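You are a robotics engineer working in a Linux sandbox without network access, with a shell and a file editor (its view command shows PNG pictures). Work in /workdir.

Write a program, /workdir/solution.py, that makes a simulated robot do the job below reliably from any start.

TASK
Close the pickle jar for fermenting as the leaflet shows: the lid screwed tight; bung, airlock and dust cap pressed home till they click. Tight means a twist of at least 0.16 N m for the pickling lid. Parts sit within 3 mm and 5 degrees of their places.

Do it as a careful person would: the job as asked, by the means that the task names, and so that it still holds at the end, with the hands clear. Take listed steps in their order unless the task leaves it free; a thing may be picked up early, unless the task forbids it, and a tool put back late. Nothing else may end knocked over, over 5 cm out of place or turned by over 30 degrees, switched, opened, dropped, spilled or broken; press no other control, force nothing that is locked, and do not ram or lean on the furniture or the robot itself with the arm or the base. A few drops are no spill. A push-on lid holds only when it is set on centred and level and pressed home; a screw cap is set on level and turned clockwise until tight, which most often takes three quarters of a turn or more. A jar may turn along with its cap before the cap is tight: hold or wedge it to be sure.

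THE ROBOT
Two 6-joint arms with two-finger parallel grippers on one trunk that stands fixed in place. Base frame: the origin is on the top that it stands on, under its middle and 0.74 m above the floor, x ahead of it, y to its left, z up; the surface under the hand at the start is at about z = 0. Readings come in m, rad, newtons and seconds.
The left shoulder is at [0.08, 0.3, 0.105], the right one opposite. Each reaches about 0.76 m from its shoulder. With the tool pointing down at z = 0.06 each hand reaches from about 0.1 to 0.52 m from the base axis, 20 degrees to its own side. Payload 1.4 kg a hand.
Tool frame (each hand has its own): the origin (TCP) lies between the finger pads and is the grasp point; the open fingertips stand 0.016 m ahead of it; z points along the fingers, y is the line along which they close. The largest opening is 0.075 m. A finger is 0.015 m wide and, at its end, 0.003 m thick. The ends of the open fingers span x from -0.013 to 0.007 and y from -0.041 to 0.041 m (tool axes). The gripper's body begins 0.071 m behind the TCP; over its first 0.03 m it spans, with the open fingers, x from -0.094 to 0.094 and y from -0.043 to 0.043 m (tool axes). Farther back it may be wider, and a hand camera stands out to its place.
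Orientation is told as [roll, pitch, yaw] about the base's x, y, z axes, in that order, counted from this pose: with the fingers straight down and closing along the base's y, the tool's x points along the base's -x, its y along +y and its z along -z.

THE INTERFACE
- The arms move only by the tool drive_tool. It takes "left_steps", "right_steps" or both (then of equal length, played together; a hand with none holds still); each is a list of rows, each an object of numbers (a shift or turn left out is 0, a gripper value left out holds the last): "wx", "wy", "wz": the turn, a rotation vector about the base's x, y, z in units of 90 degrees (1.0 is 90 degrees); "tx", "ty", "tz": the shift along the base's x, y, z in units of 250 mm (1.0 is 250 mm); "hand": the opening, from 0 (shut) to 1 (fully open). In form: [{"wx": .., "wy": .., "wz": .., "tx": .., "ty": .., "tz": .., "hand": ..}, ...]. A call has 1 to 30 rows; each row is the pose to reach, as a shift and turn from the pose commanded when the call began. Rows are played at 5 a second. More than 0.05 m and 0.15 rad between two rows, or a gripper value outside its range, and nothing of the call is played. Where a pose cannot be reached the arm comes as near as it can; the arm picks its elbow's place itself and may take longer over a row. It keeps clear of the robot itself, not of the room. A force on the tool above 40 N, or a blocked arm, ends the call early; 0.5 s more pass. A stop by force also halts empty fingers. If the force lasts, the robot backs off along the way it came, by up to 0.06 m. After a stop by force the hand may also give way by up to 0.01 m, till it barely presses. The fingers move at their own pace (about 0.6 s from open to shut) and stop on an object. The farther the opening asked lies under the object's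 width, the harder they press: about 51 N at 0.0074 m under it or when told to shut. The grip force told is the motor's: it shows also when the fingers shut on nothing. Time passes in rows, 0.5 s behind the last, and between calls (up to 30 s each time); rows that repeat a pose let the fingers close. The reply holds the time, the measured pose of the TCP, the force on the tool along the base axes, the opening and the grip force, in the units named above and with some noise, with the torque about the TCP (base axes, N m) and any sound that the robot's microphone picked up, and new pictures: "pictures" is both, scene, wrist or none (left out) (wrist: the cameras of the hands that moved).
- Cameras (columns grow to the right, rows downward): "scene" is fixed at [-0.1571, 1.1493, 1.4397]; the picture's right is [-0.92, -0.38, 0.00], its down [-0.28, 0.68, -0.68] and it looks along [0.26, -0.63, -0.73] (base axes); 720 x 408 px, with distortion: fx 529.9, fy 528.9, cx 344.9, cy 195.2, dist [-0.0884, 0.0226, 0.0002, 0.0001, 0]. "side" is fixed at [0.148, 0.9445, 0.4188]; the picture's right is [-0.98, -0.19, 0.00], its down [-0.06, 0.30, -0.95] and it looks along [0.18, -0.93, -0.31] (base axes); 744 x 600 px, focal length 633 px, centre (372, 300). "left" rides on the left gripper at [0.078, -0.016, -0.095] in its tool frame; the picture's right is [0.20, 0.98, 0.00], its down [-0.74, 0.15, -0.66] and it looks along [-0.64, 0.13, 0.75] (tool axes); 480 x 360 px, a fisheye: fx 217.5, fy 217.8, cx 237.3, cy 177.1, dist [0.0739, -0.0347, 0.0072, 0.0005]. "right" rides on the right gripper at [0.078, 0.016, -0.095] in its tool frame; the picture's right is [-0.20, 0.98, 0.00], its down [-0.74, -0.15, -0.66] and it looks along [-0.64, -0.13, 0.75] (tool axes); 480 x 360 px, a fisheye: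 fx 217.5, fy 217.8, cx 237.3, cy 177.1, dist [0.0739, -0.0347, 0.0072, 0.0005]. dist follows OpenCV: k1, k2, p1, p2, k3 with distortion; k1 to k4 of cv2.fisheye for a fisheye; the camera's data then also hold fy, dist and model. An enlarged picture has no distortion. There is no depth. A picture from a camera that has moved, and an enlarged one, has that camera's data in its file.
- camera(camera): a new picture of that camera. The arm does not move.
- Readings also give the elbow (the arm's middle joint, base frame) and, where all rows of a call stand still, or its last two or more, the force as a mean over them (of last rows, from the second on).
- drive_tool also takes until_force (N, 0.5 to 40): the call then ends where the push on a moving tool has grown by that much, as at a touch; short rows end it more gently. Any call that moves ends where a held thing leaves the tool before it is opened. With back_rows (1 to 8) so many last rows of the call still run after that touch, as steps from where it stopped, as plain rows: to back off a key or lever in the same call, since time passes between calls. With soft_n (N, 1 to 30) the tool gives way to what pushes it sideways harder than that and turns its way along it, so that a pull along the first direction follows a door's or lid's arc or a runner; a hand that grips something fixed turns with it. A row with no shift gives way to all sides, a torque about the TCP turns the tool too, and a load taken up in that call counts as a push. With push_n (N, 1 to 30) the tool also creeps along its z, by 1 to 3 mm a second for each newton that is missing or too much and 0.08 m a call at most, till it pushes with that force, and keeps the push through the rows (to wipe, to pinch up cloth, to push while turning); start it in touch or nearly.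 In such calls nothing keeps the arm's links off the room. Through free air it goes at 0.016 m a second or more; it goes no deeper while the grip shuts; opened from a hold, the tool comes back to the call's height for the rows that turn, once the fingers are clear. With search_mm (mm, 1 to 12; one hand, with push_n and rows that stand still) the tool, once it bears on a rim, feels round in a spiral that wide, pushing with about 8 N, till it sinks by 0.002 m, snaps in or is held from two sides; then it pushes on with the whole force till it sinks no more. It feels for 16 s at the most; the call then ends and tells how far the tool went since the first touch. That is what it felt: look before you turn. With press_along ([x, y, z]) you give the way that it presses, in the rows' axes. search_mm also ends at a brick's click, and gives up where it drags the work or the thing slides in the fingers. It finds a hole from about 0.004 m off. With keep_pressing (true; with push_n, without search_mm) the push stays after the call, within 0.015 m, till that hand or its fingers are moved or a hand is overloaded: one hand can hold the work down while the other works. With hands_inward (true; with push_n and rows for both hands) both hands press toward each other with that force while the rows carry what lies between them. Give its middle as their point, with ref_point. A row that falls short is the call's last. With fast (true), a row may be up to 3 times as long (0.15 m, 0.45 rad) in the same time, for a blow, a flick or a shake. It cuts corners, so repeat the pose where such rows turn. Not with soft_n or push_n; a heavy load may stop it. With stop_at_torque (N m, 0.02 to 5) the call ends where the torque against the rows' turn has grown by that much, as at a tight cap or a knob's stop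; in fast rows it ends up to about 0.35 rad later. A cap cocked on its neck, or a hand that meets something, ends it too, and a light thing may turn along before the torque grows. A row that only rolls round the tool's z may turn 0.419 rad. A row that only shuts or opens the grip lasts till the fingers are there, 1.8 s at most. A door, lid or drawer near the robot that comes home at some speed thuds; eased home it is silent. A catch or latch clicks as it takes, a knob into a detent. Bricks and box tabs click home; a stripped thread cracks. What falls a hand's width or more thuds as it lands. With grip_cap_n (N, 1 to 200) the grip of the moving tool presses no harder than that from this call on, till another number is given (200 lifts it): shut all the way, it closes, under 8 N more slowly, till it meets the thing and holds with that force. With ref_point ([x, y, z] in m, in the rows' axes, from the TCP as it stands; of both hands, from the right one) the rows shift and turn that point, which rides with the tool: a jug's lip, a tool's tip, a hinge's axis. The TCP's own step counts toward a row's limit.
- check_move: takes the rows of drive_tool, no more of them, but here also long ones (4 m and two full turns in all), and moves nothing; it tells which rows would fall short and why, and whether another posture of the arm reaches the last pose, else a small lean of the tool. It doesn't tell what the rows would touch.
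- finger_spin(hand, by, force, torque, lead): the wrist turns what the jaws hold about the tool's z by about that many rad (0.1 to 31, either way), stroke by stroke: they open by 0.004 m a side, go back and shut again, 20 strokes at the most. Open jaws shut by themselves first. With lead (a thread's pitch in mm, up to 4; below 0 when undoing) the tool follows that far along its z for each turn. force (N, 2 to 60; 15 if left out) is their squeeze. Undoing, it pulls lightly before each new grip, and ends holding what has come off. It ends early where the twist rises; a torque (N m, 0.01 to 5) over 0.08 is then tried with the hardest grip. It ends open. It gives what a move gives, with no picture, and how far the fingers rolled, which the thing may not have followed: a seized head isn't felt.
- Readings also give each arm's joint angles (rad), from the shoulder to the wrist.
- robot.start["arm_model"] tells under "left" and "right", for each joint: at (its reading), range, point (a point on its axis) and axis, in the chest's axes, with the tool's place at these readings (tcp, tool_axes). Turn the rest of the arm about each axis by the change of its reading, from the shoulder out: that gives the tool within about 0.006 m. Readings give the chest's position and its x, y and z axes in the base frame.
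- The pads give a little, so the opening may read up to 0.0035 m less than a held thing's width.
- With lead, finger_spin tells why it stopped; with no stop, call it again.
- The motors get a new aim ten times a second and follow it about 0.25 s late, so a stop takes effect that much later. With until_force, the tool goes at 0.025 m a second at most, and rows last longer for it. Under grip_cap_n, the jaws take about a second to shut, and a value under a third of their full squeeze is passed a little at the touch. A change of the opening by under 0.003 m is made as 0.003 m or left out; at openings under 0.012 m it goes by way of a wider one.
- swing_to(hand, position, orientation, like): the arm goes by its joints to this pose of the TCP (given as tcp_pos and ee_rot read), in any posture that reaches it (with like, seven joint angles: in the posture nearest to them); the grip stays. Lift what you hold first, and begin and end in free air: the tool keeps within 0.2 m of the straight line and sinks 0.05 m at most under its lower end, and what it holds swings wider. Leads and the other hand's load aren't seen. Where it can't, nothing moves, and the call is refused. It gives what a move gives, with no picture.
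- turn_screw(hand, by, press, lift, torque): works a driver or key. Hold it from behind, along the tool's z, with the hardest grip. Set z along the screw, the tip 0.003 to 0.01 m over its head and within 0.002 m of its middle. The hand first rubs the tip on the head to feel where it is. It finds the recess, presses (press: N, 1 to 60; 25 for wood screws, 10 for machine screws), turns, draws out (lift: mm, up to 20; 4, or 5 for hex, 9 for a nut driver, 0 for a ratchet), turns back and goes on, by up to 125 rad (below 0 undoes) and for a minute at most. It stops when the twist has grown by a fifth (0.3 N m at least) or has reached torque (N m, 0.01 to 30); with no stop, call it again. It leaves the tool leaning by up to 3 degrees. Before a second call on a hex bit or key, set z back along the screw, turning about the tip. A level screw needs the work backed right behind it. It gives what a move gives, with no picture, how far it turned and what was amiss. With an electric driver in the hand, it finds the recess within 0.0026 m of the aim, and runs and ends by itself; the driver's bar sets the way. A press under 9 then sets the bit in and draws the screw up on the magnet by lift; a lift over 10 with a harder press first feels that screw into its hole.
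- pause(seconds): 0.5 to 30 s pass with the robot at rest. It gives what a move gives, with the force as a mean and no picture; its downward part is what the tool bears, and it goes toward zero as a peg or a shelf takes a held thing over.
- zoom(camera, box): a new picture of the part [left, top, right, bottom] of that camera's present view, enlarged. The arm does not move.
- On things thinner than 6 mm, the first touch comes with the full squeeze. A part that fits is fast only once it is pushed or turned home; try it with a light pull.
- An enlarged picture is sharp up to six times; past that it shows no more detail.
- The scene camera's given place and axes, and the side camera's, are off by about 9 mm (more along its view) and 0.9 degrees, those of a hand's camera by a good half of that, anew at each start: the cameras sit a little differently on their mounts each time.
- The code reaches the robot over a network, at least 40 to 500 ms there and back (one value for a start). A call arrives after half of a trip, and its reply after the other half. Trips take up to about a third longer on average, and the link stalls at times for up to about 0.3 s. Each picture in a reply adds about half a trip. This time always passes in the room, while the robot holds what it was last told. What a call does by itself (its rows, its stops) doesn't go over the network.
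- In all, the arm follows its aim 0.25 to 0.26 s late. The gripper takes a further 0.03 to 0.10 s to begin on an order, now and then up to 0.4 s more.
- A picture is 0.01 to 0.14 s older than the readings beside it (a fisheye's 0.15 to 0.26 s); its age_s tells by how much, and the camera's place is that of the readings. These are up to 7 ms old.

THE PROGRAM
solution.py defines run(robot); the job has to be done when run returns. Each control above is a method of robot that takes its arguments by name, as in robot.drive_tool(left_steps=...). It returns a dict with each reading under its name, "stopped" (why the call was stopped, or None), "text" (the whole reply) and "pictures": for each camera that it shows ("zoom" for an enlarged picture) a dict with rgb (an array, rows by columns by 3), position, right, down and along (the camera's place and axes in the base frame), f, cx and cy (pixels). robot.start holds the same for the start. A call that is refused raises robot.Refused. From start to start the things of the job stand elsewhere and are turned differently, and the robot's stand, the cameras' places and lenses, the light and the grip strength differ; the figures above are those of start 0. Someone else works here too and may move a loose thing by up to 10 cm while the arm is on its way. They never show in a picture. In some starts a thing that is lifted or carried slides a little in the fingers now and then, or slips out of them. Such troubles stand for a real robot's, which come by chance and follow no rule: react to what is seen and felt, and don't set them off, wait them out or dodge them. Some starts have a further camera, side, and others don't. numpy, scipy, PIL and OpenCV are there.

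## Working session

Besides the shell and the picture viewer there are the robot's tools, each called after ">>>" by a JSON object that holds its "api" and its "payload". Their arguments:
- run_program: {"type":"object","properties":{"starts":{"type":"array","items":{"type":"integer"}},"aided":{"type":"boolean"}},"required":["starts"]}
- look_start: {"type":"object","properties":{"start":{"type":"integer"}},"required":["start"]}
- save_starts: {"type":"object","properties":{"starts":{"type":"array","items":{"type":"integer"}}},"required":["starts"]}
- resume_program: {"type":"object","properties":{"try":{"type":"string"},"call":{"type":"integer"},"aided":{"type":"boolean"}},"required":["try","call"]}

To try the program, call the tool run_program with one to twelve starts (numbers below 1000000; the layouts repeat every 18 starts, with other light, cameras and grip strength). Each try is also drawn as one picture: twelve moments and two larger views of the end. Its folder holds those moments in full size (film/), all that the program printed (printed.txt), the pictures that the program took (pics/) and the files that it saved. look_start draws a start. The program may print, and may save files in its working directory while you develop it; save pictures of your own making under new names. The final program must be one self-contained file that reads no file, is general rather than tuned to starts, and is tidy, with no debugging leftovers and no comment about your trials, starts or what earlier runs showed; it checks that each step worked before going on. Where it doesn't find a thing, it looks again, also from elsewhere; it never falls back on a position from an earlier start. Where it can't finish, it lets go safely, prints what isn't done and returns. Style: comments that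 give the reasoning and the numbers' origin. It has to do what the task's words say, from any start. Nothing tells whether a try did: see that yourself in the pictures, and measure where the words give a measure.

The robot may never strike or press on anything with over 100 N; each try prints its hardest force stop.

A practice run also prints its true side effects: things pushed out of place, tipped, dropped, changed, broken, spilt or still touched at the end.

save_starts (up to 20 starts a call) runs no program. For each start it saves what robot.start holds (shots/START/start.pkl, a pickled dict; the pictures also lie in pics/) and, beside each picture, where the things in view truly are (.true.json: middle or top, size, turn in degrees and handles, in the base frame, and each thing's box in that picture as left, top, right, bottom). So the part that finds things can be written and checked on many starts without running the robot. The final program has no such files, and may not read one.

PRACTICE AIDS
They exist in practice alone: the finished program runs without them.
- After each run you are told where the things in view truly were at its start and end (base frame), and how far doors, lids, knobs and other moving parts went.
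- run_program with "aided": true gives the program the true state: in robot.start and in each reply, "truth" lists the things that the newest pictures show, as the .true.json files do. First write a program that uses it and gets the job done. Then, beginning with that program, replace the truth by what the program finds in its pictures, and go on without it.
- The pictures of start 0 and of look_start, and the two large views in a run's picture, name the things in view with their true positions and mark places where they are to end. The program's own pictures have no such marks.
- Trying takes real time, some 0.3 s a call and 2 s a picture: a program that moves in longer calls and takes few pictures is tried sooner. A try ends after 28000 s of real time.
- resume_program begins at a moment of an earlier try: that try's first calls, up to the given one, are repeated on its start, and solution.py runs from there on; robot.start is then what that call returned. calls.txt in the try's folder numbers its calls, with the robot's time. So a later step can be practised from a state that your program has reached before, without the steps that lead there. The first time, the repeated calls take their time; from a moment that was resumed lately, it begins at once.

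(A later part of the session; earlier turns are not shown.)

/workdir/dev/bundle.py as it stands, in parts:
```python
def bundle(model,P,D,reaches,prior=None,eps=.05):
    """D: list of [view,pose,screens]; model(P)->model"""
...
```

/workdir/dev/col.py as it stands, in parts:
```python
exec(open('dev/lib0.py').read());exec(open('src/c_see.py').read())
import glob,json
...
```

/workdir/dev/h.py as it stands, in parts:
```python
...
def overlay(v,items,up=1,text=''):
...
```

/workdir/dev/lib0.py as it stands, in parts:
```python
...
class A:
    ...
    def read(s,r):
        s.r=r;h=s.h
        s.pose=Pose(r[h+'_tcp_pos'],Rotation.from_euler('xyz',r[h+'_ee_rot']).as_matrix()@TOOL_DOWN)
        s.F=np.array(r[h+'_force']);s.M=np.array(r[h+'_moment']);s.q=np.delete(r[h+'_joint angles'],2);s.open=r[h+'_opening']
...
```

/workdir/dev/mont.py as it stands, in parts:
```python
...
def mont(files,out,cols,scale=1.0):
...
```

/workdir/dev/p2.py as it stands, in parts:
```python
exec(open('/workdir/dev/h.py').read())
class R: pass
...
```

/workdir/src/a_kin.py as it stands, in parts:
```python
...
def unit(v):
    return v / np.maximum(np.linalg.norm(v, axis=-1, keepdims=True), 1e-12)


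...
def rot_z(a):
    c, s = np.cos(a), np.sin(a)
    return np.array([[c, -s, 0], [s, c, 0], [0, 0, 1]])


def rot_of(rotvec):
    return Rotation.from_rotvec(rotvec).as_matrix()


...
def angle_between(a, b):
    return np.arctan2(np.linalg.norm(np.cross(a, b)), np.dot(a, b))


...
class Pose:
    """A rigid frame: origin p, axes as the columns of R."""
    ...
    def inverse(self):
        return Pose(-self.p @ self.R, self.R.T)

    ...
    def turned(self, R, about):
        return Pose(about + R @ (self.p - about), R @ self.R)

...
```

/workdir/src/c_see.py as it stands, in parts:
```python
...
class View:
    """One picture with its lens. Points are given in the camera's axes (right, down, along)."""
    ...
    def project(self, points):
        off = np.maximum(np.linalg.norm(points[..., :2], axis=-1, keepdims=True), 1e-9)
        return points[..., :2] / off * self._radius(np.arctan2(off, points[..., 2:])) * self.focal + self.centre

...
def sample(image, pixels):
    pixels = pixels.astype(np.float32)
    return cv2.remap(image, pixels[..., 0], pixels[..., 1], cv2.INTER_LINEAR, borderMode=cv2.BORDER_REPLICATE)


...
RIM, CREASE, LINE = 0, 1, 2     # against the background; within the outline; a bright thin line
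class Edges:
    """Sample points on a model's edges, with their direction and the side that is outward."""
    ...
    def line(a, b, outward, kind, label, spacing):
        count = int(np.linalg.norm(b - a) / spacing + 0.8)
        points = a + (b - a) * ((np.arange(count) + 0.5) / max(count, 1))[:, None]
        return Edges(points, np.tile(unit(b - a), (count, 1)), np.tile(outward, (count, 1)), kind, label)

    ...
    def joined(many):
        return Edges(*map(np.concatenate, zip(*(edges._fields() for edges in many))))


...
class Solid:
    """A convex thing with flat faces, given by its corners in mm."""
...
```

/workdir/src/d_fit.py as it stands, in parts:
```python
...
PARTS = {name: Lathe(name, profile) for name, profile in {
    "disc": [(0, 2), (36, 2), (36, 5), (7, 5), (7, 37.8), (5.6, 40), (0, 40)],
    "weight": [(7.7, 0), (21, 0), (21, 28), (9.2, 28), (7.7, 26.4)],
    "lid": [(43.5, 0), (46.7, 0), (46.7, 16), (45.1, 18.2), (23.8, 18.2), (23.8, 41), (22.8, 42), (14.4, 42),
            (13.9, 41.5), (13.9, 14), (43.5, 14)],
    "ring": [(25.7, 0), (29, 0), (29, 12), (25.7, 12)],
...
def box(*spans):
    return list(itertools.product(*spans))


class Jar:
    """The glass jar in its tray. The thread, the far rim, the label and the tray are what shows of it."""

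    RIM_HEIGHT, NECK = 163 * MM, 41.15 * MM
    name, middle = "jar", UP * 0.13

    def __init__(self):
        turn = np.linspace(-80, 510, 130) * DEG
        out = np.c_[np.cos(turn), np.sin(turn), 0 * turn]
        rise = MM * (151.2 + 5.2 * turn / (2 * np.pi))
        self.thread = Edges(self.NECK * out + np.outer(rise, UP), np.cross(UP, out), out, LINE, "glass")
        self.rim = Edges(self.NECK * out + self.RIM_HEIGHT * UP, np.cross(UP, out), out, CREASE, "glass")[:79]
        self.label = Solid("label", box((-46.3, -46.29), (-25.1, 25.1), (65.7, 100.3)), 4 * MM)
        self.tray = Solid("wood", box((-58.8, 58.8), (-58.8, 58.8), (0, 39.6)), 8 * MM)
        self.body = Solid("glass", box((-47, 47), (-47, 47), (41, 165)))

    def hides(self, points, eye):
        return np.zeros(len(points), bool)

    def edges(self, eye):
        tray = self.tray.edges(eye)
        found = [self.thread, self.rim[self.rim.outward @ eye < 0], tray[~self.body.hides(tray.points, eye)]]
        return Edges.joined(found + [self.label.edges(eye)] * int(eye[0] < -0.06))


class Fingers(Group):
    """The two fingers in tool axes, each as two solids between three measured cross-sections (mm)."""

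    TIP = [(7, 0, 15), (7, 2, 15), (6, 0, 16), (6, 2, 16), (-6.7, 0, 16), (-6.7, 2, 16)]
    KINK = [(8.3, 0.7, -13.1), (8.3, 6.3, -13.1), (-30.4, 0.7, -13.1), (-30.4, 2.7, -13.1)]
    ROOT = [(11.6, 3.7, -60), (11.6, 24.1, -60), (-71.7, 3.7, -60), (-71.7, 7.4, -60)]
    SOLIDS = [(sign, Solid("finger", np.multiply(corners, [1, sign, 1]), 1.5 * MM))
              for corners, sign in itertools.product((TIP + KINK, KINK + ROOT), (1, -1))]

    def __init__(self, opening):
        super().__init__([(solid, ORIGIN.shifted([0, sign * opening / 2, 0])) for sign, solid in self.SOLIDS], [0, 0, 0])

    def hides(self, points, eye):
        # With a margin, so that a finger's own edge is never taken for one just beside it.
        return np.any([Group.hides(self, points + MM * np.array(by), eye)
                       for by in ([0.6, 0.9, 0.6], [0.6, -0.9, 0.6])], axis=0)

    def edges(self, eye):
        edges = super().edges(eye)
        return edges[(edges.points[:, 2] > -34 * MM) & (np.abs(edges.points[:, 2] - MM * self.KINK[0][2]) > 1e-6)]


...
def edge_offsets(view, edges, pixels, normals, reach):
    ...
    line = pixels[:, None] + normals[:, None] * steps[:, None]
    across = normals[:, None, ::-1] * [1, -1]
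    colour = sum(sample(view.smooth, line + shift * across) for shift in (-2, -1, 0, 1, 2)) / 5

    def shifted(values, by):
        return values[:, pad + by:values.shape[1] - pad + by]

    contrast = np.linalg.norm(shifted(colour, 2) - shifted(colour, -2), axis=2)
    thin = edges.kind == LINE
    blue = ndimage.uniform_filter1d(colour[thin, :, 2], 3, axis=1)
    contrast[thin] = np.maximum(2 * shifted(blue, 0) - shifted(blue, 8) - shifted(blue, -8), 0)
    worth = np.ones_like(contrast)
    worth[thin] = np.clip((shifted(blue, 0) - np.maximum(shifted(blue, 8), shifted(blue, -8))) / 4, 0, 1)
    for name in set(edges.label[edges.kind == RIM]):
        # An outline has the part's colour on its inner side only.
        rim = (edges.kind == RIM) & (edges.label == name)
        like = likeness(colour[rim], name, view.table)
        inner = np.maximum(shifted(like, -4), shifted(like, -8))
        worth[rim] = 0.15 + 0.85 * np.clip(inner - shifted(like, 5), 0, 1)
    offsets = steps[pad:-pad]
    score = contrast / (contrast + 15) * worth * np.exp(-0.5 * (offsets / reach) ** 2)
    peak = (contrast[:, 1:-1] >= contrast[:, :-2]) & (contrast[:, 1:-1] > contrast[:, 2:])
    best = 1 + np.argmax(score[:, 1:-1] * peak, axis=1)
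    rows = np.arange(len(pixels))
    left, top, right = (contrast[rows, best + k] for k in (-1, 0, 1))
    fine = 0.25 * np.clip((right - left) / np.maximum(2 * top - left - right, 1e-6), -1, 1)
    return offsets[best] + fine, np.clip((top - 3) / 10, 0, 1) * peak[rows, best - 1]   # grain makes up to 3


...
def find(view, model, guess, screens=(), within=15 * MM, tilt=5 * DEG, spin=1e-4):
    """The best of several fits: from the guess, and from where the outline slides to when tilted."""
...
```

View /workdir/pics/m.jpg

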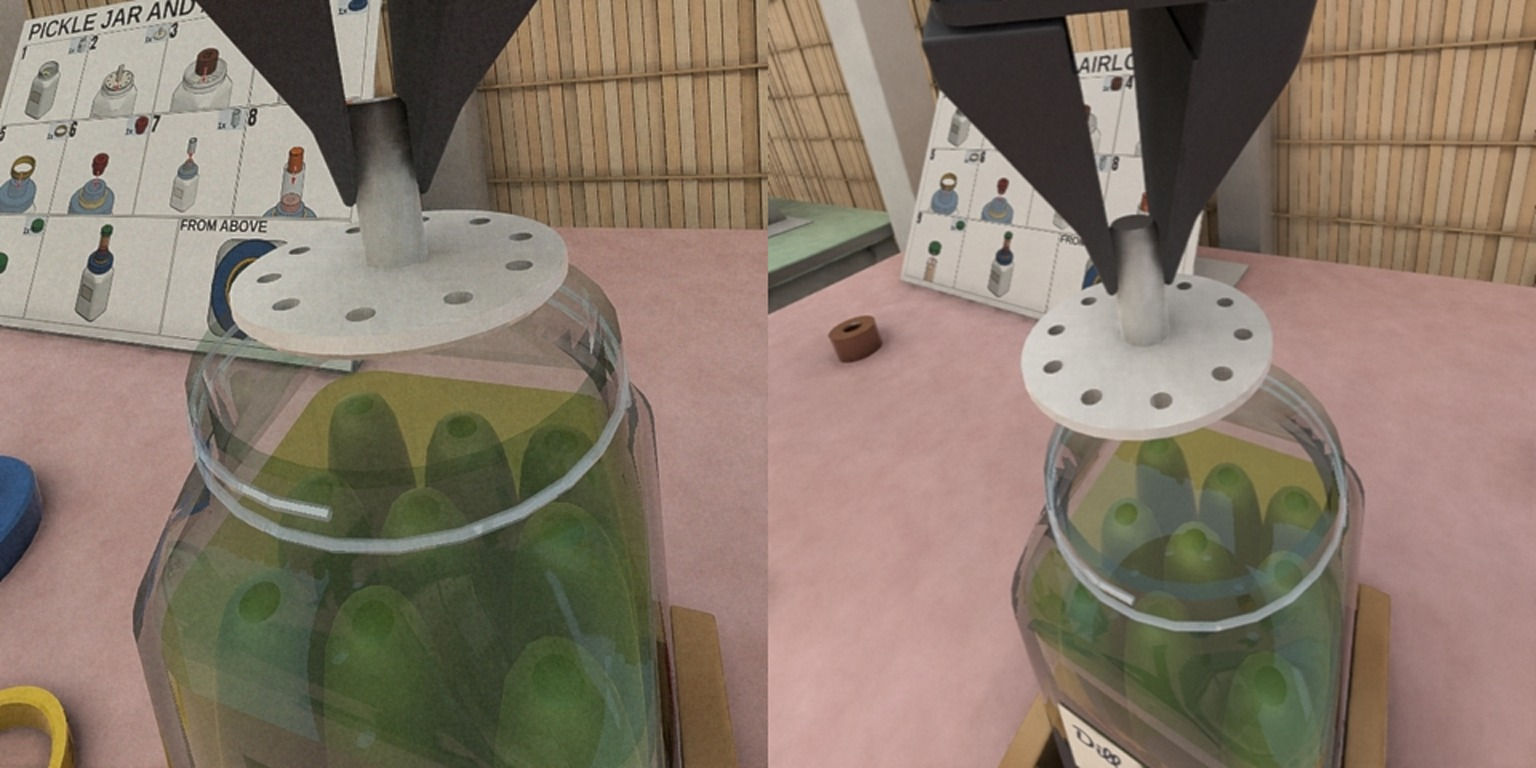

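```bash
cd /workdir && cat dev/bundle.py dev/mont.py; ls runs; python - <<'E'
import re
s=open('src/c_see.py').read()
s=open('src/d_fit.py').read()
old=s[s.index("    thin = edges.kind == LINE\n"):s.index("    for name in set(edges.label[edges.kind == RIM]):\n        # An outline")]
new='''    worth = np.ones_like(contrast)
    thin = edges.kind == LINE
    if thin.any():      # bright in blue over 2 mm, and darker for 1 mm on both sides
        per_mm = np.linalg.norm(view.project(edges.points[thin] + [MM, 0, 0]) - pixels[thin], axis=1)
        sideways = (np.maximum(per_mm, 1.5)[:, None] * normals[thin])[:, None]
        blue = [sample(view.smooth[..., 2], line[thin, pad:-pad] + k * sideways) for k in np.arange(-1.75, 2, 0.5)]
        before, band, after = np.mean(blue[:2], axis=0), np.mean(blue[2:6], axis=0), np.mean(blue[6:], axis=0)
        contrast[thin] = ndimage.gaussian_filter1d(np.maximum(2 * band - before - after, 0), 1.5, axis=1)
        worth[thin] = np.clip((band - np.maximum(before, after)) / 4, 0, 1)
'''
open('src/d_fit.py','w').write(s.replace(old,new))
E
```

```text
def bundle(model,P,D,reaches,prior=None,eps=.05):
    """D: list of [view,pose,screens]; model(P)->model"""
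    P0=P.copy();n=len(P)
    for reach in reaches:
        H=np.zeros((n,n));g=np.zeros(n);keep=[];rr=[]
        ms=[model(P)]+[model(P+eps*np.eye(n)[k]) for k in range(n)]
        for d in D:
            v,pose,scr=d[:3]
            e,px,nr=drawn(v,ms[0],pose,scr)
            if len(px)<20: continue
            off,cl=edge_offsets(v,e,px,nr,reach);mid=pose.out(ms[0].middle)
            slope=np.stack([((v.project(e.points+1e-5*k)-px)*nr).sum(1)/1e-5 for k in np.eye(3)],1)
            B=np.c_[slope*MM,np.cross(e.points-mid,slope)*DEG];J=np.zeros((len(px),n))
            for k in range(n):
                e2,px2,nr2=drawn(v,ms[k+1],pose,scr)
                j=np.argmin(np.linalg.norm(e.points[:,None]-e2.points[None],axis=2)+.01*(1-nr@nr2.T),1)
                J[:,k]=((px2[j]-px)*nr2[j]).sum(1)/eps*(np.linalg.norm(e2.points[j]-e.points,axis=1)<4*eps*MM)
            w=cl/(1+(off/(reach/2))**2);J=J*w[:,None];B=B*w[:,None];r=off*w;rr.append(r)
            Bi=np.linalg.inv(B.T@B+.05*np.eye(6))@B.T
            H+=J.T@(J-B@(Bi@J));g+=J.T@(r-B@(Bi@r));keep.append((d,Bi,J,r,mid))
        W=np.diag(1/np.array(prior,float)**2)
        x=np.linalg.solve(H+W,g-W@(P-P0));P=P+x;print(np.round(P,2),np.round(np.std(np.concatenate(rr)),3))
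        for d,Bi,J,r,mid in keep:
            y=Bi@(r-J@x);d[1]=d[1].turned(rot_of(y[3:]*DEG),mid).shifted(y[:3]*MM)
    print('sd',np.round(np.sqrt(np.diag(np.linalg.inv(H+W))),2))
    return P
import sys,cv2,numpy as np
def mont(files,out,cols,scale=1.0):
    ims=[cv2.imread(f) if isinstance(f,str) else f for f in files]
    h=max(i.shape[0] for i in ims);w=max(i.shape[1] for i in ims)
    rows=(len(ims)+cols-1)//cols
    M=np.zeros((rows*h,cols*w,3),np.uint8)
    for k,i in enumerate(ims):
        M[k//cols*h:k//cols*h+i.shape[0],k%cols*w:k%cols*w+i.shape[1]]=i
    if scale!=1: M=cv2.resize(M,None,fx=scale,fy=scale,interpolation=cv2.INTER_AREA if scale<1 else cv2.INTER_CUBIC)
    cv2.imwrite(out,M)
if __name__=='__main__':
    mont(sys.argv[4:],sys.argv[1],int(sys.argv[2]),float(sys.argv[3]))
002_start17
003_start0
003_start7
004_start0
005_start0
005_start4
005_start9
006_start4
006_start5
006_start9
007_start0
007_start4
007_start5
008_start0
008_start4
008_start5
009_start0
010_start5
011_start0
011_start10
011_start4
011_start5
012_start5
013_start0
013_start6
013_start9
```

```bash
cd /workdir && cat > dev/j2.py <<'E'
exec(open('dev/h.py').read());exec(open('dev/bundle.py').read())
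np.set_printoptions(precision=2)
def rsq(half,r,z,n=7):
    return [(*( (half-r)*np.sqrt(2)*rot_z((90*k+45)*DEG)[:2,0]+r*rot_z((90*k+t)*DEG)[:2,0]),z) for k in range(4) for t in np.linspace(0,90,n)]
class J:
    middle=UP*.13
    def hides(s,p,e): return np.zeros(len(p),bool)
    def __init__(s,P):
        Rh,z0,pitch,Rr,top,bh,br,bz,gh,gr,gz,nz=P
        turn=np.linspace(-80,510,130)*DEG;out=np.c_[np.cos(turn),np.sin(turn),0*turn]
        s.thread=Edges(MM*(Rh*out+np.outer(z0+pitch*turn/2/np.pi,UP)),np.cross(UP,out),out,LINE,'thread')
        s.rim=Edges(MM*(Rr*out+top*UP),np.cross(UP,out),out,CREASE,'glass')[:79]
        s.brine=Solid('pickles',rsq(bh,br,40)+rsq(bh,br,bz),3*MM)
        s.body=Solid('glass',rsq(gh,gr,40)+rsq(gh,gr,gz)+rsq(40,40,nz),3*MM)
    def edges(s,eye):
        t=JAR.tray.edges(eye);b=s.brine.edges(eye);g=s.body.edges(eye);g.kind=g.kind*0+CREASE
        L=[s.thread,s.rim[s.rim.outward@eye<0],t[~JAR.body.hides(t.points,eye)],b[b.points[:,2]>.041],g[(g.points[:,2]>.041)&(g.outward@eye>-.01)]]
        if eye[0]<-.06: L.append(JAR.label.edges(eye))
        return Edges.joined(L)
def load(f):
    d=pickle.load(open(f,'rb'));v=View(d['pic'],d['table']);m=Pose(*d['mount'])
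    scr=[(Fingers(d['opening']),m.inverse())]+[(PARTS[n],Pose(p,R)) for n,p,R in d['poses'][1:]]
    return [v,Pose(*d['poses'][0][1:]),scr,f]
if __name__=='__main__':
    P=np.array([41.15,151.2,5.2,41.15,163,43,12,112,46,15,135,148.])
    D=[load(f) for f in sorted(glob.glob('runs/013_start[09]/o/*disc_jar.pkl')+glob.glob('runs/013_start6/o/06*disc_jar.pkl'))]
    D=[d for d in D if len(d[2])>1]
    print(len(D))
    mont([overlay(v,[(J(P),p,s)]) for v,p,s,_ in D[::3][:6]],'pics/m.jpg',3,1)
E
python dev/j2.py
```

```text
14
```

View /workdir/pics/m.jpg

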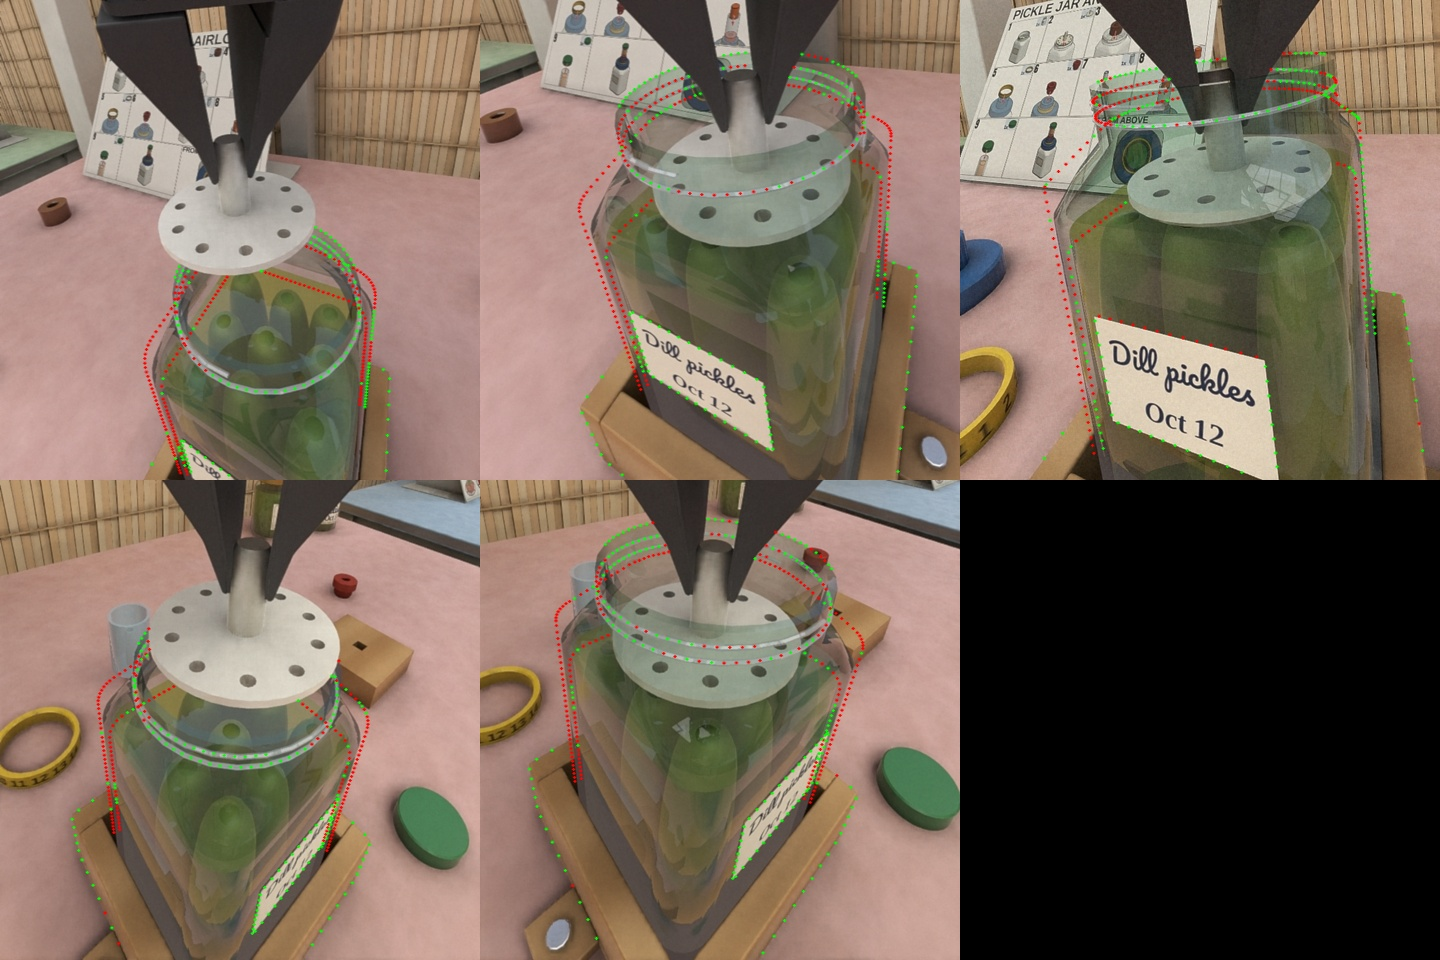

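```bash
cd /workdir && python - <<'E'
s=open('dev/j2.py').read()
s=s.replace("43,12,112,46,15,135,148.","43,15,118,46,19,124,146.").replace("    print(len(D))\n","    print(len(D))\n    P=bundle(J,P,D,(8,8,6,6,5,4,4,3,3,2,2,2),[.3,.01,.3,1,1,3,5,5,1,5,8,5])\n")
open('dev/j2.py','w').write(s)
E
time python dev/j2.py
```

```text
14
[ 41.16 151.2    5.03  41.2  162.75  42.83  15.4  118.74  45.79  17.77 125.27 146.  ] 1.145
[ 41.17 151.2    4.98  41.23 162.65  42.64  15.25 119.06  45.77  17.67 126.19 146.05] 1.04
[ 41.17 151.2    4.98  41.27 162.6   42.53  15.04 119.18  45.76  17.62 126.44 146.1 ] 0.762
[ 41.19 151.2    5.    41.3  162.62  42.49  14.98 119.24  45.83  17.92 126.56 146.2 ] 0.753
[ 41.2  151.2    5.01  41.36 162.62  42.52  15.06 119.24  45.86  18.02 126.58 146.29] 0.634
[ 41.21 151.2    5.02  41.38 162.64  42.6   15.31 119.21  45.87  18.03 126.53 146.38] 0.518
[ 41.22 151.2    5.01  41.39 162.65  42.59  15.25 119.23  45.89  18.07 126.5  146.44] 0.506
[ 41.22 151.2    5.01  41.37 162.7   42.63  15.38 119.2   45.86  17.94 126.43 146.54] 0.393
[ 41.23 151.2    5.01  41.37 162.72  42.67  15.49 119.2   45.89  18.07 126.44 146.6 ] 0.388
[ 41.24 151.2    5.02  41.36 162.75  42.71  15.63 119.19  45.9   18.13 126.43 146.69] 0.277
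[ 41.24 151.2    5.02  41.35 162.77  42.73  15.69 119.18  45.9   18.16 126.42 146.76] 0.27
[ 41.24 151.2    5.01  41.34 162.78  42.74  15.74 119.17  45.91  18.19 126.42 146.83] 0.268
sd [0.03 0.01 0.05 0.1  0.08 0.05 0.2  0.06 0.05 0.21 0.09 0.09]
real	0m17.101s
user	0m15.872s
sys	0m1.427s
```

View /workdir/pics/m.jpg

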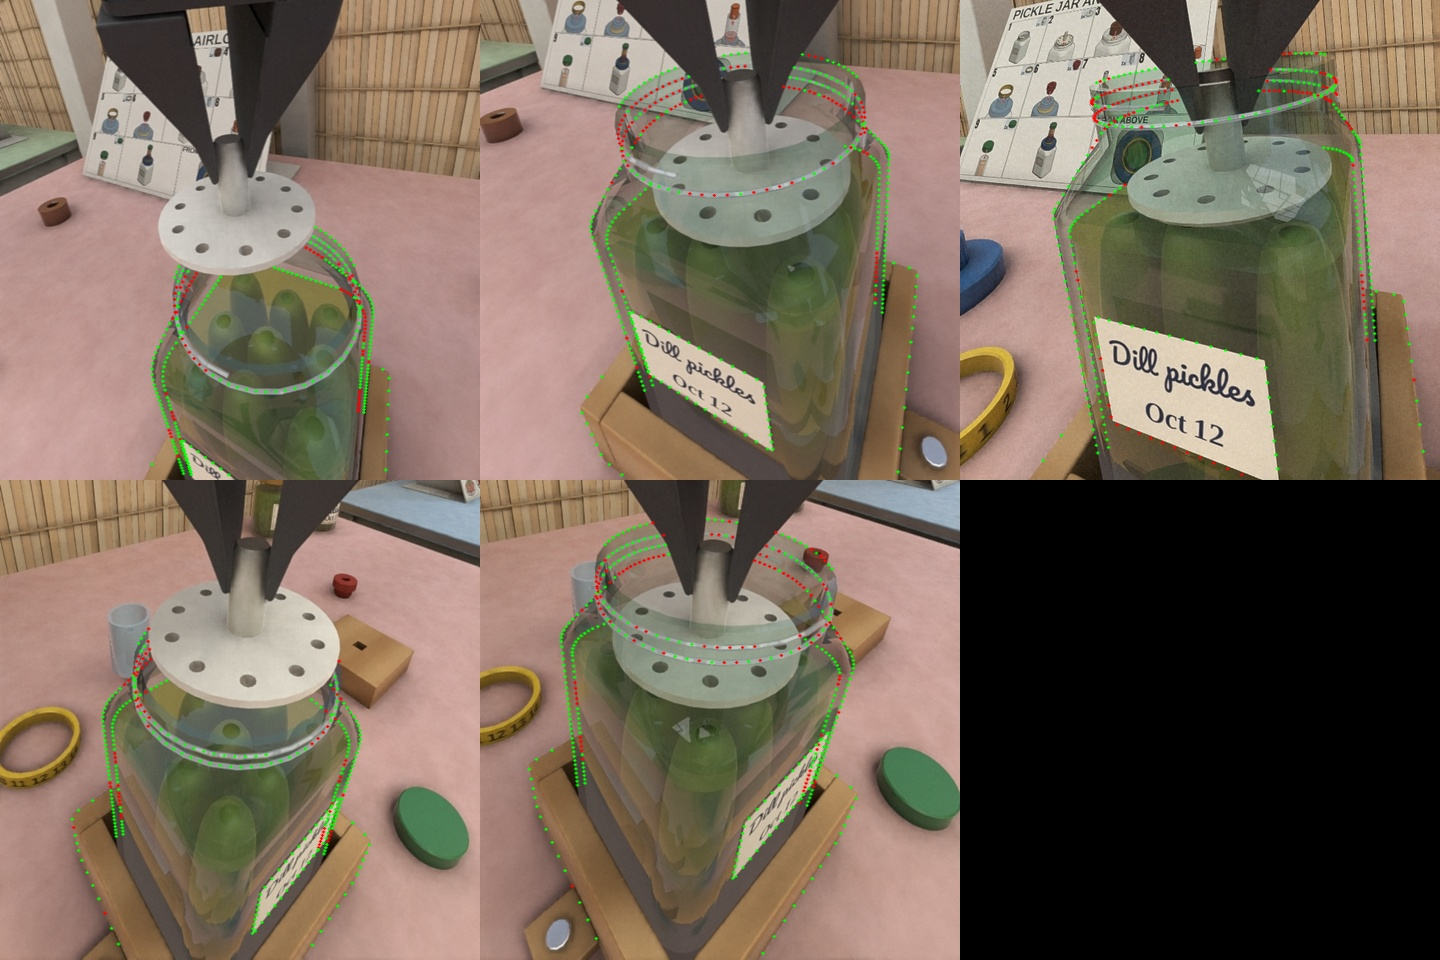

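```bash
cd /workdir && python - <<'E'
s=open('src/d_fit.py').read()
old=s[s.index("class Jar:"):s.index("class Fingers(Group):")]
new='''def rounded_square(half, radius, z):
    return [(half - radius) * np.sqrt(2) * rot_z((corner + 45) * DEG)[:, 0] + radius * rot_z((corner + turn) * DEG)[:, 0]
            + z * UP for corner in range(0, 360, 90) for turn in range(0, 91, 15)]


class Jar:
    """The square glass jar in its tray, with the brine, the label and the thread."""

    RIM_HEIGHT, NECK = 163 * MM, 41.25 * MM
    name, middle = "jar", UP * 0.13

    def __init__(self):
        turn = np.linspace(-80, 510, 130) * DEG
        out = np.c_[np.cos(turn), np.sin(turn), 0 * turn]
        rise = MM * (151.2 + 5 * turn / (2 * np.pi))
        self.thread = Edges(self.NECK * out + np.outer(rise, UP), np.cross(UP, out), out, LINE, "glass")
        self.rim = Edges(self.NECK * out + 162.8 * MM * UP, np.cross(UP, out), out, CREASE, "glass")[:79]
        self.glass = Solid("glass", rounded_square(45.9, 18.2, 40) + rounded_square(45.9, 18.2, 126.4)
                           + rounded_square(40, 40, 146.8), 3 * MM)
        self.brine = Solid("pickles", rounded_square(42.75, 15.75, 40) + rounded_square(42.75, 15.75, 119.2), 3 * MM)
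        self.label = Solid("label", box((-46.3, -46.29), (-25.1, 25.1), (65.7, 100.3)), 4 * MM)
        self.tray = Solid("wood", box((-58.8, 58.8), (-58.8, 58.8), (0, 39.6)), 8 * MM)

    def hides(self, points, eye):
        return np.zeros(len(points), bool)

    def edges(self, eye):
        tray, brine, glass = (solid.edges(eye) for solid in (self.tray, self.brine, self.glass))
        glass.kind = np.full(len(glass.points), CREASE)     # it has no colour of its own
        found = [self.thread, self.rim[self.rim.outward @ eye < 0], tray[~self.glass.hides(tray.points, eye)],
                 brine[brine.points[:, 2] > 0.05], glass[(glass.points[:, 2] > 0.05) & (glass.points[:, 2] < 0.145)]]
        return Edges.joined(found + [self.label.edges(eye)] * int(eye[0] < -0.06))


'''
open('src/d_fit.py','w').write(s.replace(old,new))
E
cat > dev/b1.py <<'E'
# benchmark of find from perturbed guesses
exec(open('dev/h.py').read())
from multiprocessing import Pool
def load(f):
    d=pickle.load(open(f,'rb'));v=View(d['pic'],d['table']);m=Pose(*d['mount'])
    scr=[(Fingers(d['opening']),m.inverse())]+[(PARTS[n],Pose(p,R)) for n,p,R in d['poses'][1:]]
    return v,d['poses'][0][0],Pose(*d['poses'][0][1:]),scr
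within,tilt,n=float(sys.argv[1])*MM,float(sys.argv[2])*DEG,int(sys.argv[3])
def one(f):
    v,name,pose,scr=load(f)
    if not name: return ''
    M=PARTS.get(name,JAR);rng=np.random.default_rng(1);F=[];t=time.time()
    spin=tilt if name=='jar' else 1e-4
    pose=find(v,M,pose,scr,within,tilt,spin).pose
    for k in range(n):
        g=pose.turned(rot_of(rng.normal(size=3)*tilt/2.2),pose.out(M.middle)).shifted(unit(rng.normal(size=3))*within*rng.uniform(.4,.95))
        F.append(find(v,M,g,scr,within,tilt,spin))
    b=max(F,key=lambda x:x.support)
    return f"{f[5:]} {(time.time()-t)/(n+1):.2f}s sup {b.support:.2f} n {b.count} | "+' '.join(f"{np.linalg.norm(x.pose.out(M.middle)-b.pose.out(M.middle))/MM:.1f}/{angle_between(x.pose.axis,b.pose.axis)/DEG:.1f}"+(f"({x.support:.2f})" if x.support<b.support-.04 else '') for x in F)
with Pool(2) as p:
    for l in p.imap(one,sys.argv[4:]):
        if l: print(l)
E
OMP_NUM_THREADS=1 python dev/b1.py 22 5 6 runs/013_start*/o/*_jar.pkl
```

```text
013_start0/o/011_jar.pkl 0.60s sup 0.87 n 437 | 0.0/0.0 0.0/0.0 0.0/0.0 0.0/0.0 0.0/0.0 0.0/0.0
013_start0/o/038_disc_jar.pkl 0.55s sup 0.77 n 303 | 0.0/0.0 0.0/0.0 9.9/1.2(0.33) 0.0/0.0 0.0/0.0 5.1/3.3(0.44)
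013_start0/o/040_disc_jar.pkl 0.53s sup 0.81 n 276 | 2.5/1.9(0.47) 0.0/0.0 10.4/2.9(0.40) 0.0/0.0 5.5/5.0(0.46) 7.0/3.3(0.49)
013_start0/o/042_disc_jar.pkl 0.54s sup 0.80 n 272 | 0.0/0.0 0.0/0.0 10.2/1.0(0.45) 2.2/0.5(0.53) 2.8/6.7(0.43) 2.2/4.6(0.49)
013_start0/o/044_disc_jar.pkl 0.59s sup 0.76 n 356 | 0.0/0.0 0.0/0.0 9.4/3.1(0.35) 5.7/7.2(0.39) 21.1/5.8(0.33) 0.0/0.0
013_start0/o/046_disc_jar.pkl 0.61s sup 0.76 n 372 | 0.0/0.0 0.0/0.0 6.0/7.2(0.38) 1.8/7.2(0.42) 9.4/5.6(0.35) 0.0/0.0
013_start0/o/049_disc_jar.pkl 0.58s sup 0.79 n 389 | 0.0/0.0 0.0/0.0 6.6/2.0(0.38) 0.0/0.0 0.0/0.0 0.0/0.0
013_start0/o/063_weight_jar.pkl 0.63s sup 0.79 n 368 | 0.0/0.0 0.0/0.0 0.0/0.0 0.0/0.0 0.0/0.0 0.0/0.0
013_start0/o/065_weight_jar.pkl 0.60s sup 0.77 n 346 | 1.6/2.5(0.54) 1.0/2.5(0.58) 0.0/0.0 1.0/2.5(0.58) 3.9/6.0(0.41) 0.0/0.0
013_start0/o/067_weight_jar.pkl 0.61s sup 0.74 n 338 | 0.0/0.0 0.3/1.2(0.60) 0.0/0.0 0.0/0.0 0.0/0.1 0.0/0.0
013_start0/o/072_weight_jar.pkl 0.59s sup 0.76 n 343 | 0.0/0.0 2.0/2.4(0.58) 0.0/0.0 0.0/0.0 0.0/0.0 0.0/0.0
013_start0/o/074_weight_jar.pkl 0.59s sup 0.76 n 352 | 0.0/0.0 0.0/0.0 0.0/0.0 4.7/4.4(0.38) 3.4/3.6(0.44) 0.0/0.0
013_start0/o/076_weight_jar.pkl 0.58s sup 0.76 n 360 | 3.0/2.8(0.46) 0.0/0.0 0.0/0.0 5.3/3.1(0.40) 3.3/3.5(0.49) 0.0/0.0
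013_start0/o/079_weight_jar.pkl 0.57s sup 0.75 n 375 | 0.0/0.0 2.2/2.0(0.60) 8.9/1.1(0.32) 0.0/0.0 4.2/6.1(0.41) 0.0/0.0
013_start0/o/093_lid_jar.pkl 0.51s sup 0.72 n 245 | 0.0/0.0 0.0/0.0 0.0/0.0 0.0/0.0 0.0/0.0 7.1/4.0(0.41)
013_start0/o/095_lid_jar.pkl 0.50s sup 0.85 n 200 | 15.4/0.5(0.40) 0.0/0.0 11.9/4.4(0.44) 5.0/0.7(0.58) 9.4/5.5(0.40) 0.0/0.0
013_start0/o/097_lid_jar.pkl 0.56s sup 0.79 n 197 | 5.5/3.0(0.36) 0.0/0.0 6.8/2.9(0.55) 10.9/1.6(0.52) 19.3/6.9(0.35) 0.0/0.0
013_start0/o/102_lid_jar.pkl 0.53s sup 0.81 n 203 | 4.1/1.3(0.52) 0.0/0.0 8.9/1.8(0.51) 8.8/1.8(0.54) 21.5/7.4(0.36) 8.4/1.4(0.54)
013_start0/o/105_lid_jar.pkl 0.56s sup 0.85 n 196 | 4.6/3.0(0.39) 0.0/0.0 9.8/2.0(0.54) 0.0/0.0 2.3/2.9(0.53) 0.0/0.0
013_start0/o/107_lid_jar.pkl 0.56s sup 0.87 n 170 | 7.8/0.6(0.42) 0.0/0.0 12.0/5.8(0.45) 6.8/6.8(0.56) 16.9/5.1(0.50) 0.0/0.0
013_start0/o/152_lid_jar.pkl 0.63s sup 0.14 n 393 | 17.5/4.2 11.3/2.4 19.3/10.4 25.3/8.2(0.09) 30.3/6.2(0.09) 0.0/0.0
013_start6/o/007_jar.pkl 0.62s sup 0.80 n 337 | 0.0/0.0 0.0/0.0 0.0/0.0 0.0/0.0 0.0/0.0 3.5/1.7(0.61)
013_start6/o/013_jar.pkl 0.54s sup 0.87 n 258 | 0.0/0.0 0.0/0.0 0.0/0.0 0.0/0.0 0.0/0.0 0.0/0.0
013_start6/o/042_disc_jar.pkl 0.53s sup 0.73 n 295 | 0.0/0.0 0.0/0.0 4.3/4.9(0.35) 3.4/4.0(0.36) 0.0/0.0 0.0/0.0
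013_start6/o/044_disc_jar.pkl 0.49s sup 0.77 n 242 | 0.0/0.0 0.0/0.0 17.0/1.9(0.27) 3.8/4.4(0.32) 0.0/0.0 0.0/0.1(0.73)
013_start6/o/046_disc_jar.pkl 0.51s sup 0.75 n 250 | 0.0/0.0 0.0/0.0 6.0/3.5(0.39) 3.2/3.8(0.34) 0.0/0.0 0.0/0.0
013_start6/o/051_disc_jar.pkl 0.53s sup 0.81 n 250 | 10.9/2.7(0.50) 0.0/0.0 4.7/3.5(0.46) 5.8/2.1(0.42) 14.3/7.3(0.45) 0.0/0.0
013_start6/o/056_disc_jar.pkl 0.52s sup 0.83 n 250 | 7.9/3.2(0.47) 0.0/0.0 9.6/7.6(0.44) 9.2/2.4(0.42) 14.2/7.2(0.44) 0.0/0.0
013_start6/o/061_disc_jar.pkl 0.54s sup 0.79 n 257 | 10.4/2.6(0.42) 0.0/0.0 4.2/2.1(0.51) 11.9/2.2(0.42) 12.8/4.8(0.45) 0.0/0.0
013_start6/o/063_disc_jar.pkl 0.59s sup 0.71 n 332 | 0.0/0.0 0.0/0.0 12.9/5.2(0.40) 0.2/0.5(0.62) 0.1/0.4(0.63) 0.0/0.0
013_start6/o/065_disc_jar.pkl 0.59s sup 0.73 n 331 | 4.8/0.1(0.47) 0.0/0.0 9.1/0.4(0.44) 3.2/4.0(0.38) 17.4/1.8(0.38) 0.0/0.0
013_start6/o/068_disc_jar.pkl 0.46s sup 0.70 n 323 | 11.8/3.8(0.39) 0.0/0.0 7.6/2.1(0.35) 0.0/0.0 0.1/0.2 4.8/3.2(0.45)
013_start6/o/101_weight_jar.pkl 0.64s sup 0.78 n 410 | 0.0/0.0 0.0/0.0 0.0/0.0 0.0/0.0 0.0/0.0 0.0/0.0
013_start6/o/103_weight_jar.pkl 0.64s sup 0.76 n 398 | 0.0/0.0 0.0/0.0 0.0/0.0 0.0/0.0 0.0/0.0 0.0/0.0
013_start6/o/105_weight_jar.pkl 0.68s sup 0.78 n 394 | 0.0/0.0 0.0/0.0 0.9/0.7(0.57) 0.0/0.0 0.0/0.0 0.0/0.0
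013_start6/o/108_weight_jar.pkl 0.66s sup 0.78 n 396 | 0.0/0.0 0.0/0.0 0.0/0.0 0.0/0.0 0.0/0.0 0.0/0.0
013_start6/o/110_weight_jar.pkl 0.66s sup 0.81 n 407 | 4.9/3.1(0.45) 0.0/0.0 0.0/0.0 0.0/0.0 0.0/0.0 0.0/0.0
013_start6/o/112_weight_jar.pkl 0.67s sup 0.78 n 396 | 0.0/0.0 0.0/0.0 0.0/0.0 0.0/0.0 0.0/0.0 0.0/0.0
013_start6/o/115_weight_jar.pkl 0.66s sup 0.79 n 459 | 0.0/0.0 0.0/0.0 7.2/0.9(0.40) 0.0/0.0 0.0/0.0 0.0/0.0
013_start6/o/129_lid_jar.pkl 0.51s sup 0.75 n 218 | 0.0/0.0 0.0/0.0 0.0/0.0 0.0/0.0 0.0/0.0 0.0/0.0
013_start6/o/131_lid_jar.pkl 0.51s sup 0.85 n 182 | 0.0/0.0 0.0/0.0 0.0/0.0 0.0/0.0 2.8/1.7(0.58) 0.0/0.0
013_start6/o/133_lid_jar.pkl 0.52s sup 0.88 n 178 | 2.0/0.6(0.69) 0.0/0.0 1.2/2.7(0.67) 0.0/0.0 2.0/3.2(0.44) 0.0/0.0
013_start6/o/135_lid_jar.pkl 0.55s sup 0.93 n 143 | 13.7/0.3(0.54) 0.0/0.0 5.6/1.0(0.57) 2.1/9.5(0.46) 21.3/6.7(0.41) 0.0/0.0
013_start6/o/180_lid_jar.pkl 0.55s sup 0.24 n 333 | 3.3/0.1(0.19) 8.5/4.8 28.9/5.2(0.13) 6.7/0.3 0.0/0.0 14.2/11.0(0.15)
013_start9/o/010_jar.pkl 0.74s sup 0.86 n 448 | 0.0/0.0 0.0/0.0 0.0/0.0 0.0/0.0 0.0/0.0 0.0/0.0
013_start9/o/030_disc_jar.pkl 0.71s sup 0.77 n 323 | 0.0/0.0 0.0/0.0 0.0/0.0 0.0/0.0 0.0/0.0 0.0/0.0
013_start9/o/032_disc_jar.pkl 0.66s sup 0.77 n 311 | 0.0/0.0 0.0/0.0 0.0/0.0 0.0/0.0 0.0/0.0 0.0/0.0
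013_start9/o/034_disc_jar.pkl 0.71s sup 0.76 n 309 | 0.0/0.0 0.0/0.0 0.9/2.0(0.55) 0.0/0.0 0.9/2.6(0.53) 0.0/0.0
013_start9/o/038_disc_jar.pkl 0.67s sup 0.76 n 308 | 0.0/0.0 0.0/0.0 0.9/2.1(0.56) 0.0/0.0 0.0/0.0 0.0/0.0
013_start9/o/040_disc_jar.pkl 0.74s sup 0.74 n 369 | 0.0/0.0 0.0/0.0 0.9/3.3(0.52) 17.4/3.5(0.30) 3.4/3.5(0.49) 0.0/0.0
013_start9/o/042_disc_jar.pkl 0.74s sup 0.78 n 372 | 0.0/0.0 0.0/0.0 1.1/3.5(0.49) 20.3/5.1(0.29) 3.4/3.6(0.47) 1.5/1.9(0.53)
013_start9/o/045_disc_jar.pkl 0.77s sup 0.79 n 432 | 4.1/4.3(0.37) 0.0/0.0 0.0/0.0 0.0/0.0 0.0/0.0 0.0/0.0
013_start9/o/061_weight_jar.pkl 0.76s sup 0.82 n 377 | 0.0/0.0 0.0/0.0 0.0/0.0 0.0/0.0 0.0/0.0 0.0/0.0
013_start9/o/063_weight_jar.pkl 0.77s sup 0.80 n 365 | 0.0/0.0 0.0/0.0 0.0/0.0 0.0/0.0 0.0/0.0 0.0/0.0
013_start9/o/065_weight_jar.pkl 0.74s sup 0.79 n 361 | 0.0/0.0 0.0/0.0 0.0/0.0 0.0/0.0 0.0/0.0 0.0/0.0
013_start9/o/068_weight_jar.pkl 0.79s sup 0.78 n 364 | 0.0/0.0 0.0/0.0 0.0/0.0 0.0/0.0 0.0/0.0 0.0/0.0
013_start9/o/071_weight_jar.pkl 0.74s sup 0.79 n 364 | 0.0/0.0 0.0/0.0 0.0/0.0 0.0/0.0 0.0/0.0 0.0/0.0
013_start9/o/076_weight_jar.pkl 0.79s sup 0.79 n 363 | 0.0/0.0 0.0/0.0 0.0/0.0 0.0/0.0 0.0/0.0 0.0/0.0
013_start9/o/078_weight_jar.pkl 0.74s sup 0.75 n 369 | 0.0/0.0 0.0/0.0 0.0/0.0 0.0/0.0 0.0/0.0 0.0/0.0
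013_start9/o/080_weight_jar.pkl 0.73s sup 0.74 n 356 | 0.0/0.0 0.0/0.0 0.0/0.0 0.0/0.0 0.0/0.0 0.0/0.0
013_start9/o/083_weight_jar.pkl 0.80s sup 0.74 n 444 | 0.0/0.0 0.0/0.0 6.6/2.2(0.42) 0.0/0.0 0.0/0.0 0.0/0.0
013_start9/o/097_lid_jar.pkl 0.68s sup 0.75 n 277 | 0.0/0.0 0.0/0.0 0.0/0.0 0.0/0.0 0.0/0.0 0.0/0.0
013_start9/o/099_lid_jar.pkl 0.65s sup 0.79 n 241 | 0.0/0.0 0.0/0.0 0.0/0.0 0.0/0.0 0.0/0.0 0.0/0.0
013_start9/o/101_lid_jar.pkl 0.61s sup 0.84 n 231 | 0.0/0.0 0.0/0.0 0.0/0.0 0.0/0.0 0.0/0.0 0.0/0.0
013_start9/o/105_lid_jar.pkl 0.57s sup 0.81 n 240 | 0.0/0.0 0.0/0.0 0.0/0.0 0.0/0.0 0.3/0.4(0.65) 0.0/0.0
013_start9/o/109_lid_jar.pkl 0.59s sup 0.82 n 238 | 0.0/0.0 0.0/0.0 0.0/0.0 0.0/0.0 0.0/0.0 0.0/0.0
013_start9/o/112_lid_jar.pkl 0.61s sup 0.83 n 237 | 0.0/0.0 0.0/0.0 0.0/0.0 0.0/0.0 0.0/0.0 0.0/0.0
013_start9/o/114_lid_jar.pkl 0.56s sup 0.80 n 189 | 0.0/0.0 0.0/0.0 0.0/0.0 0.0/0.0 2.3/3.4(0.49) 0.0/0.0
013_start9/o/159_lid_jar.pkl 0.53s sup 0.18 n 352 | 1.2/1.9 0.0/0.0 33.0/6.9(0.13) 12.4/3.7(0.11) 6.4/7.6 11.9/3.0(0.11)
```

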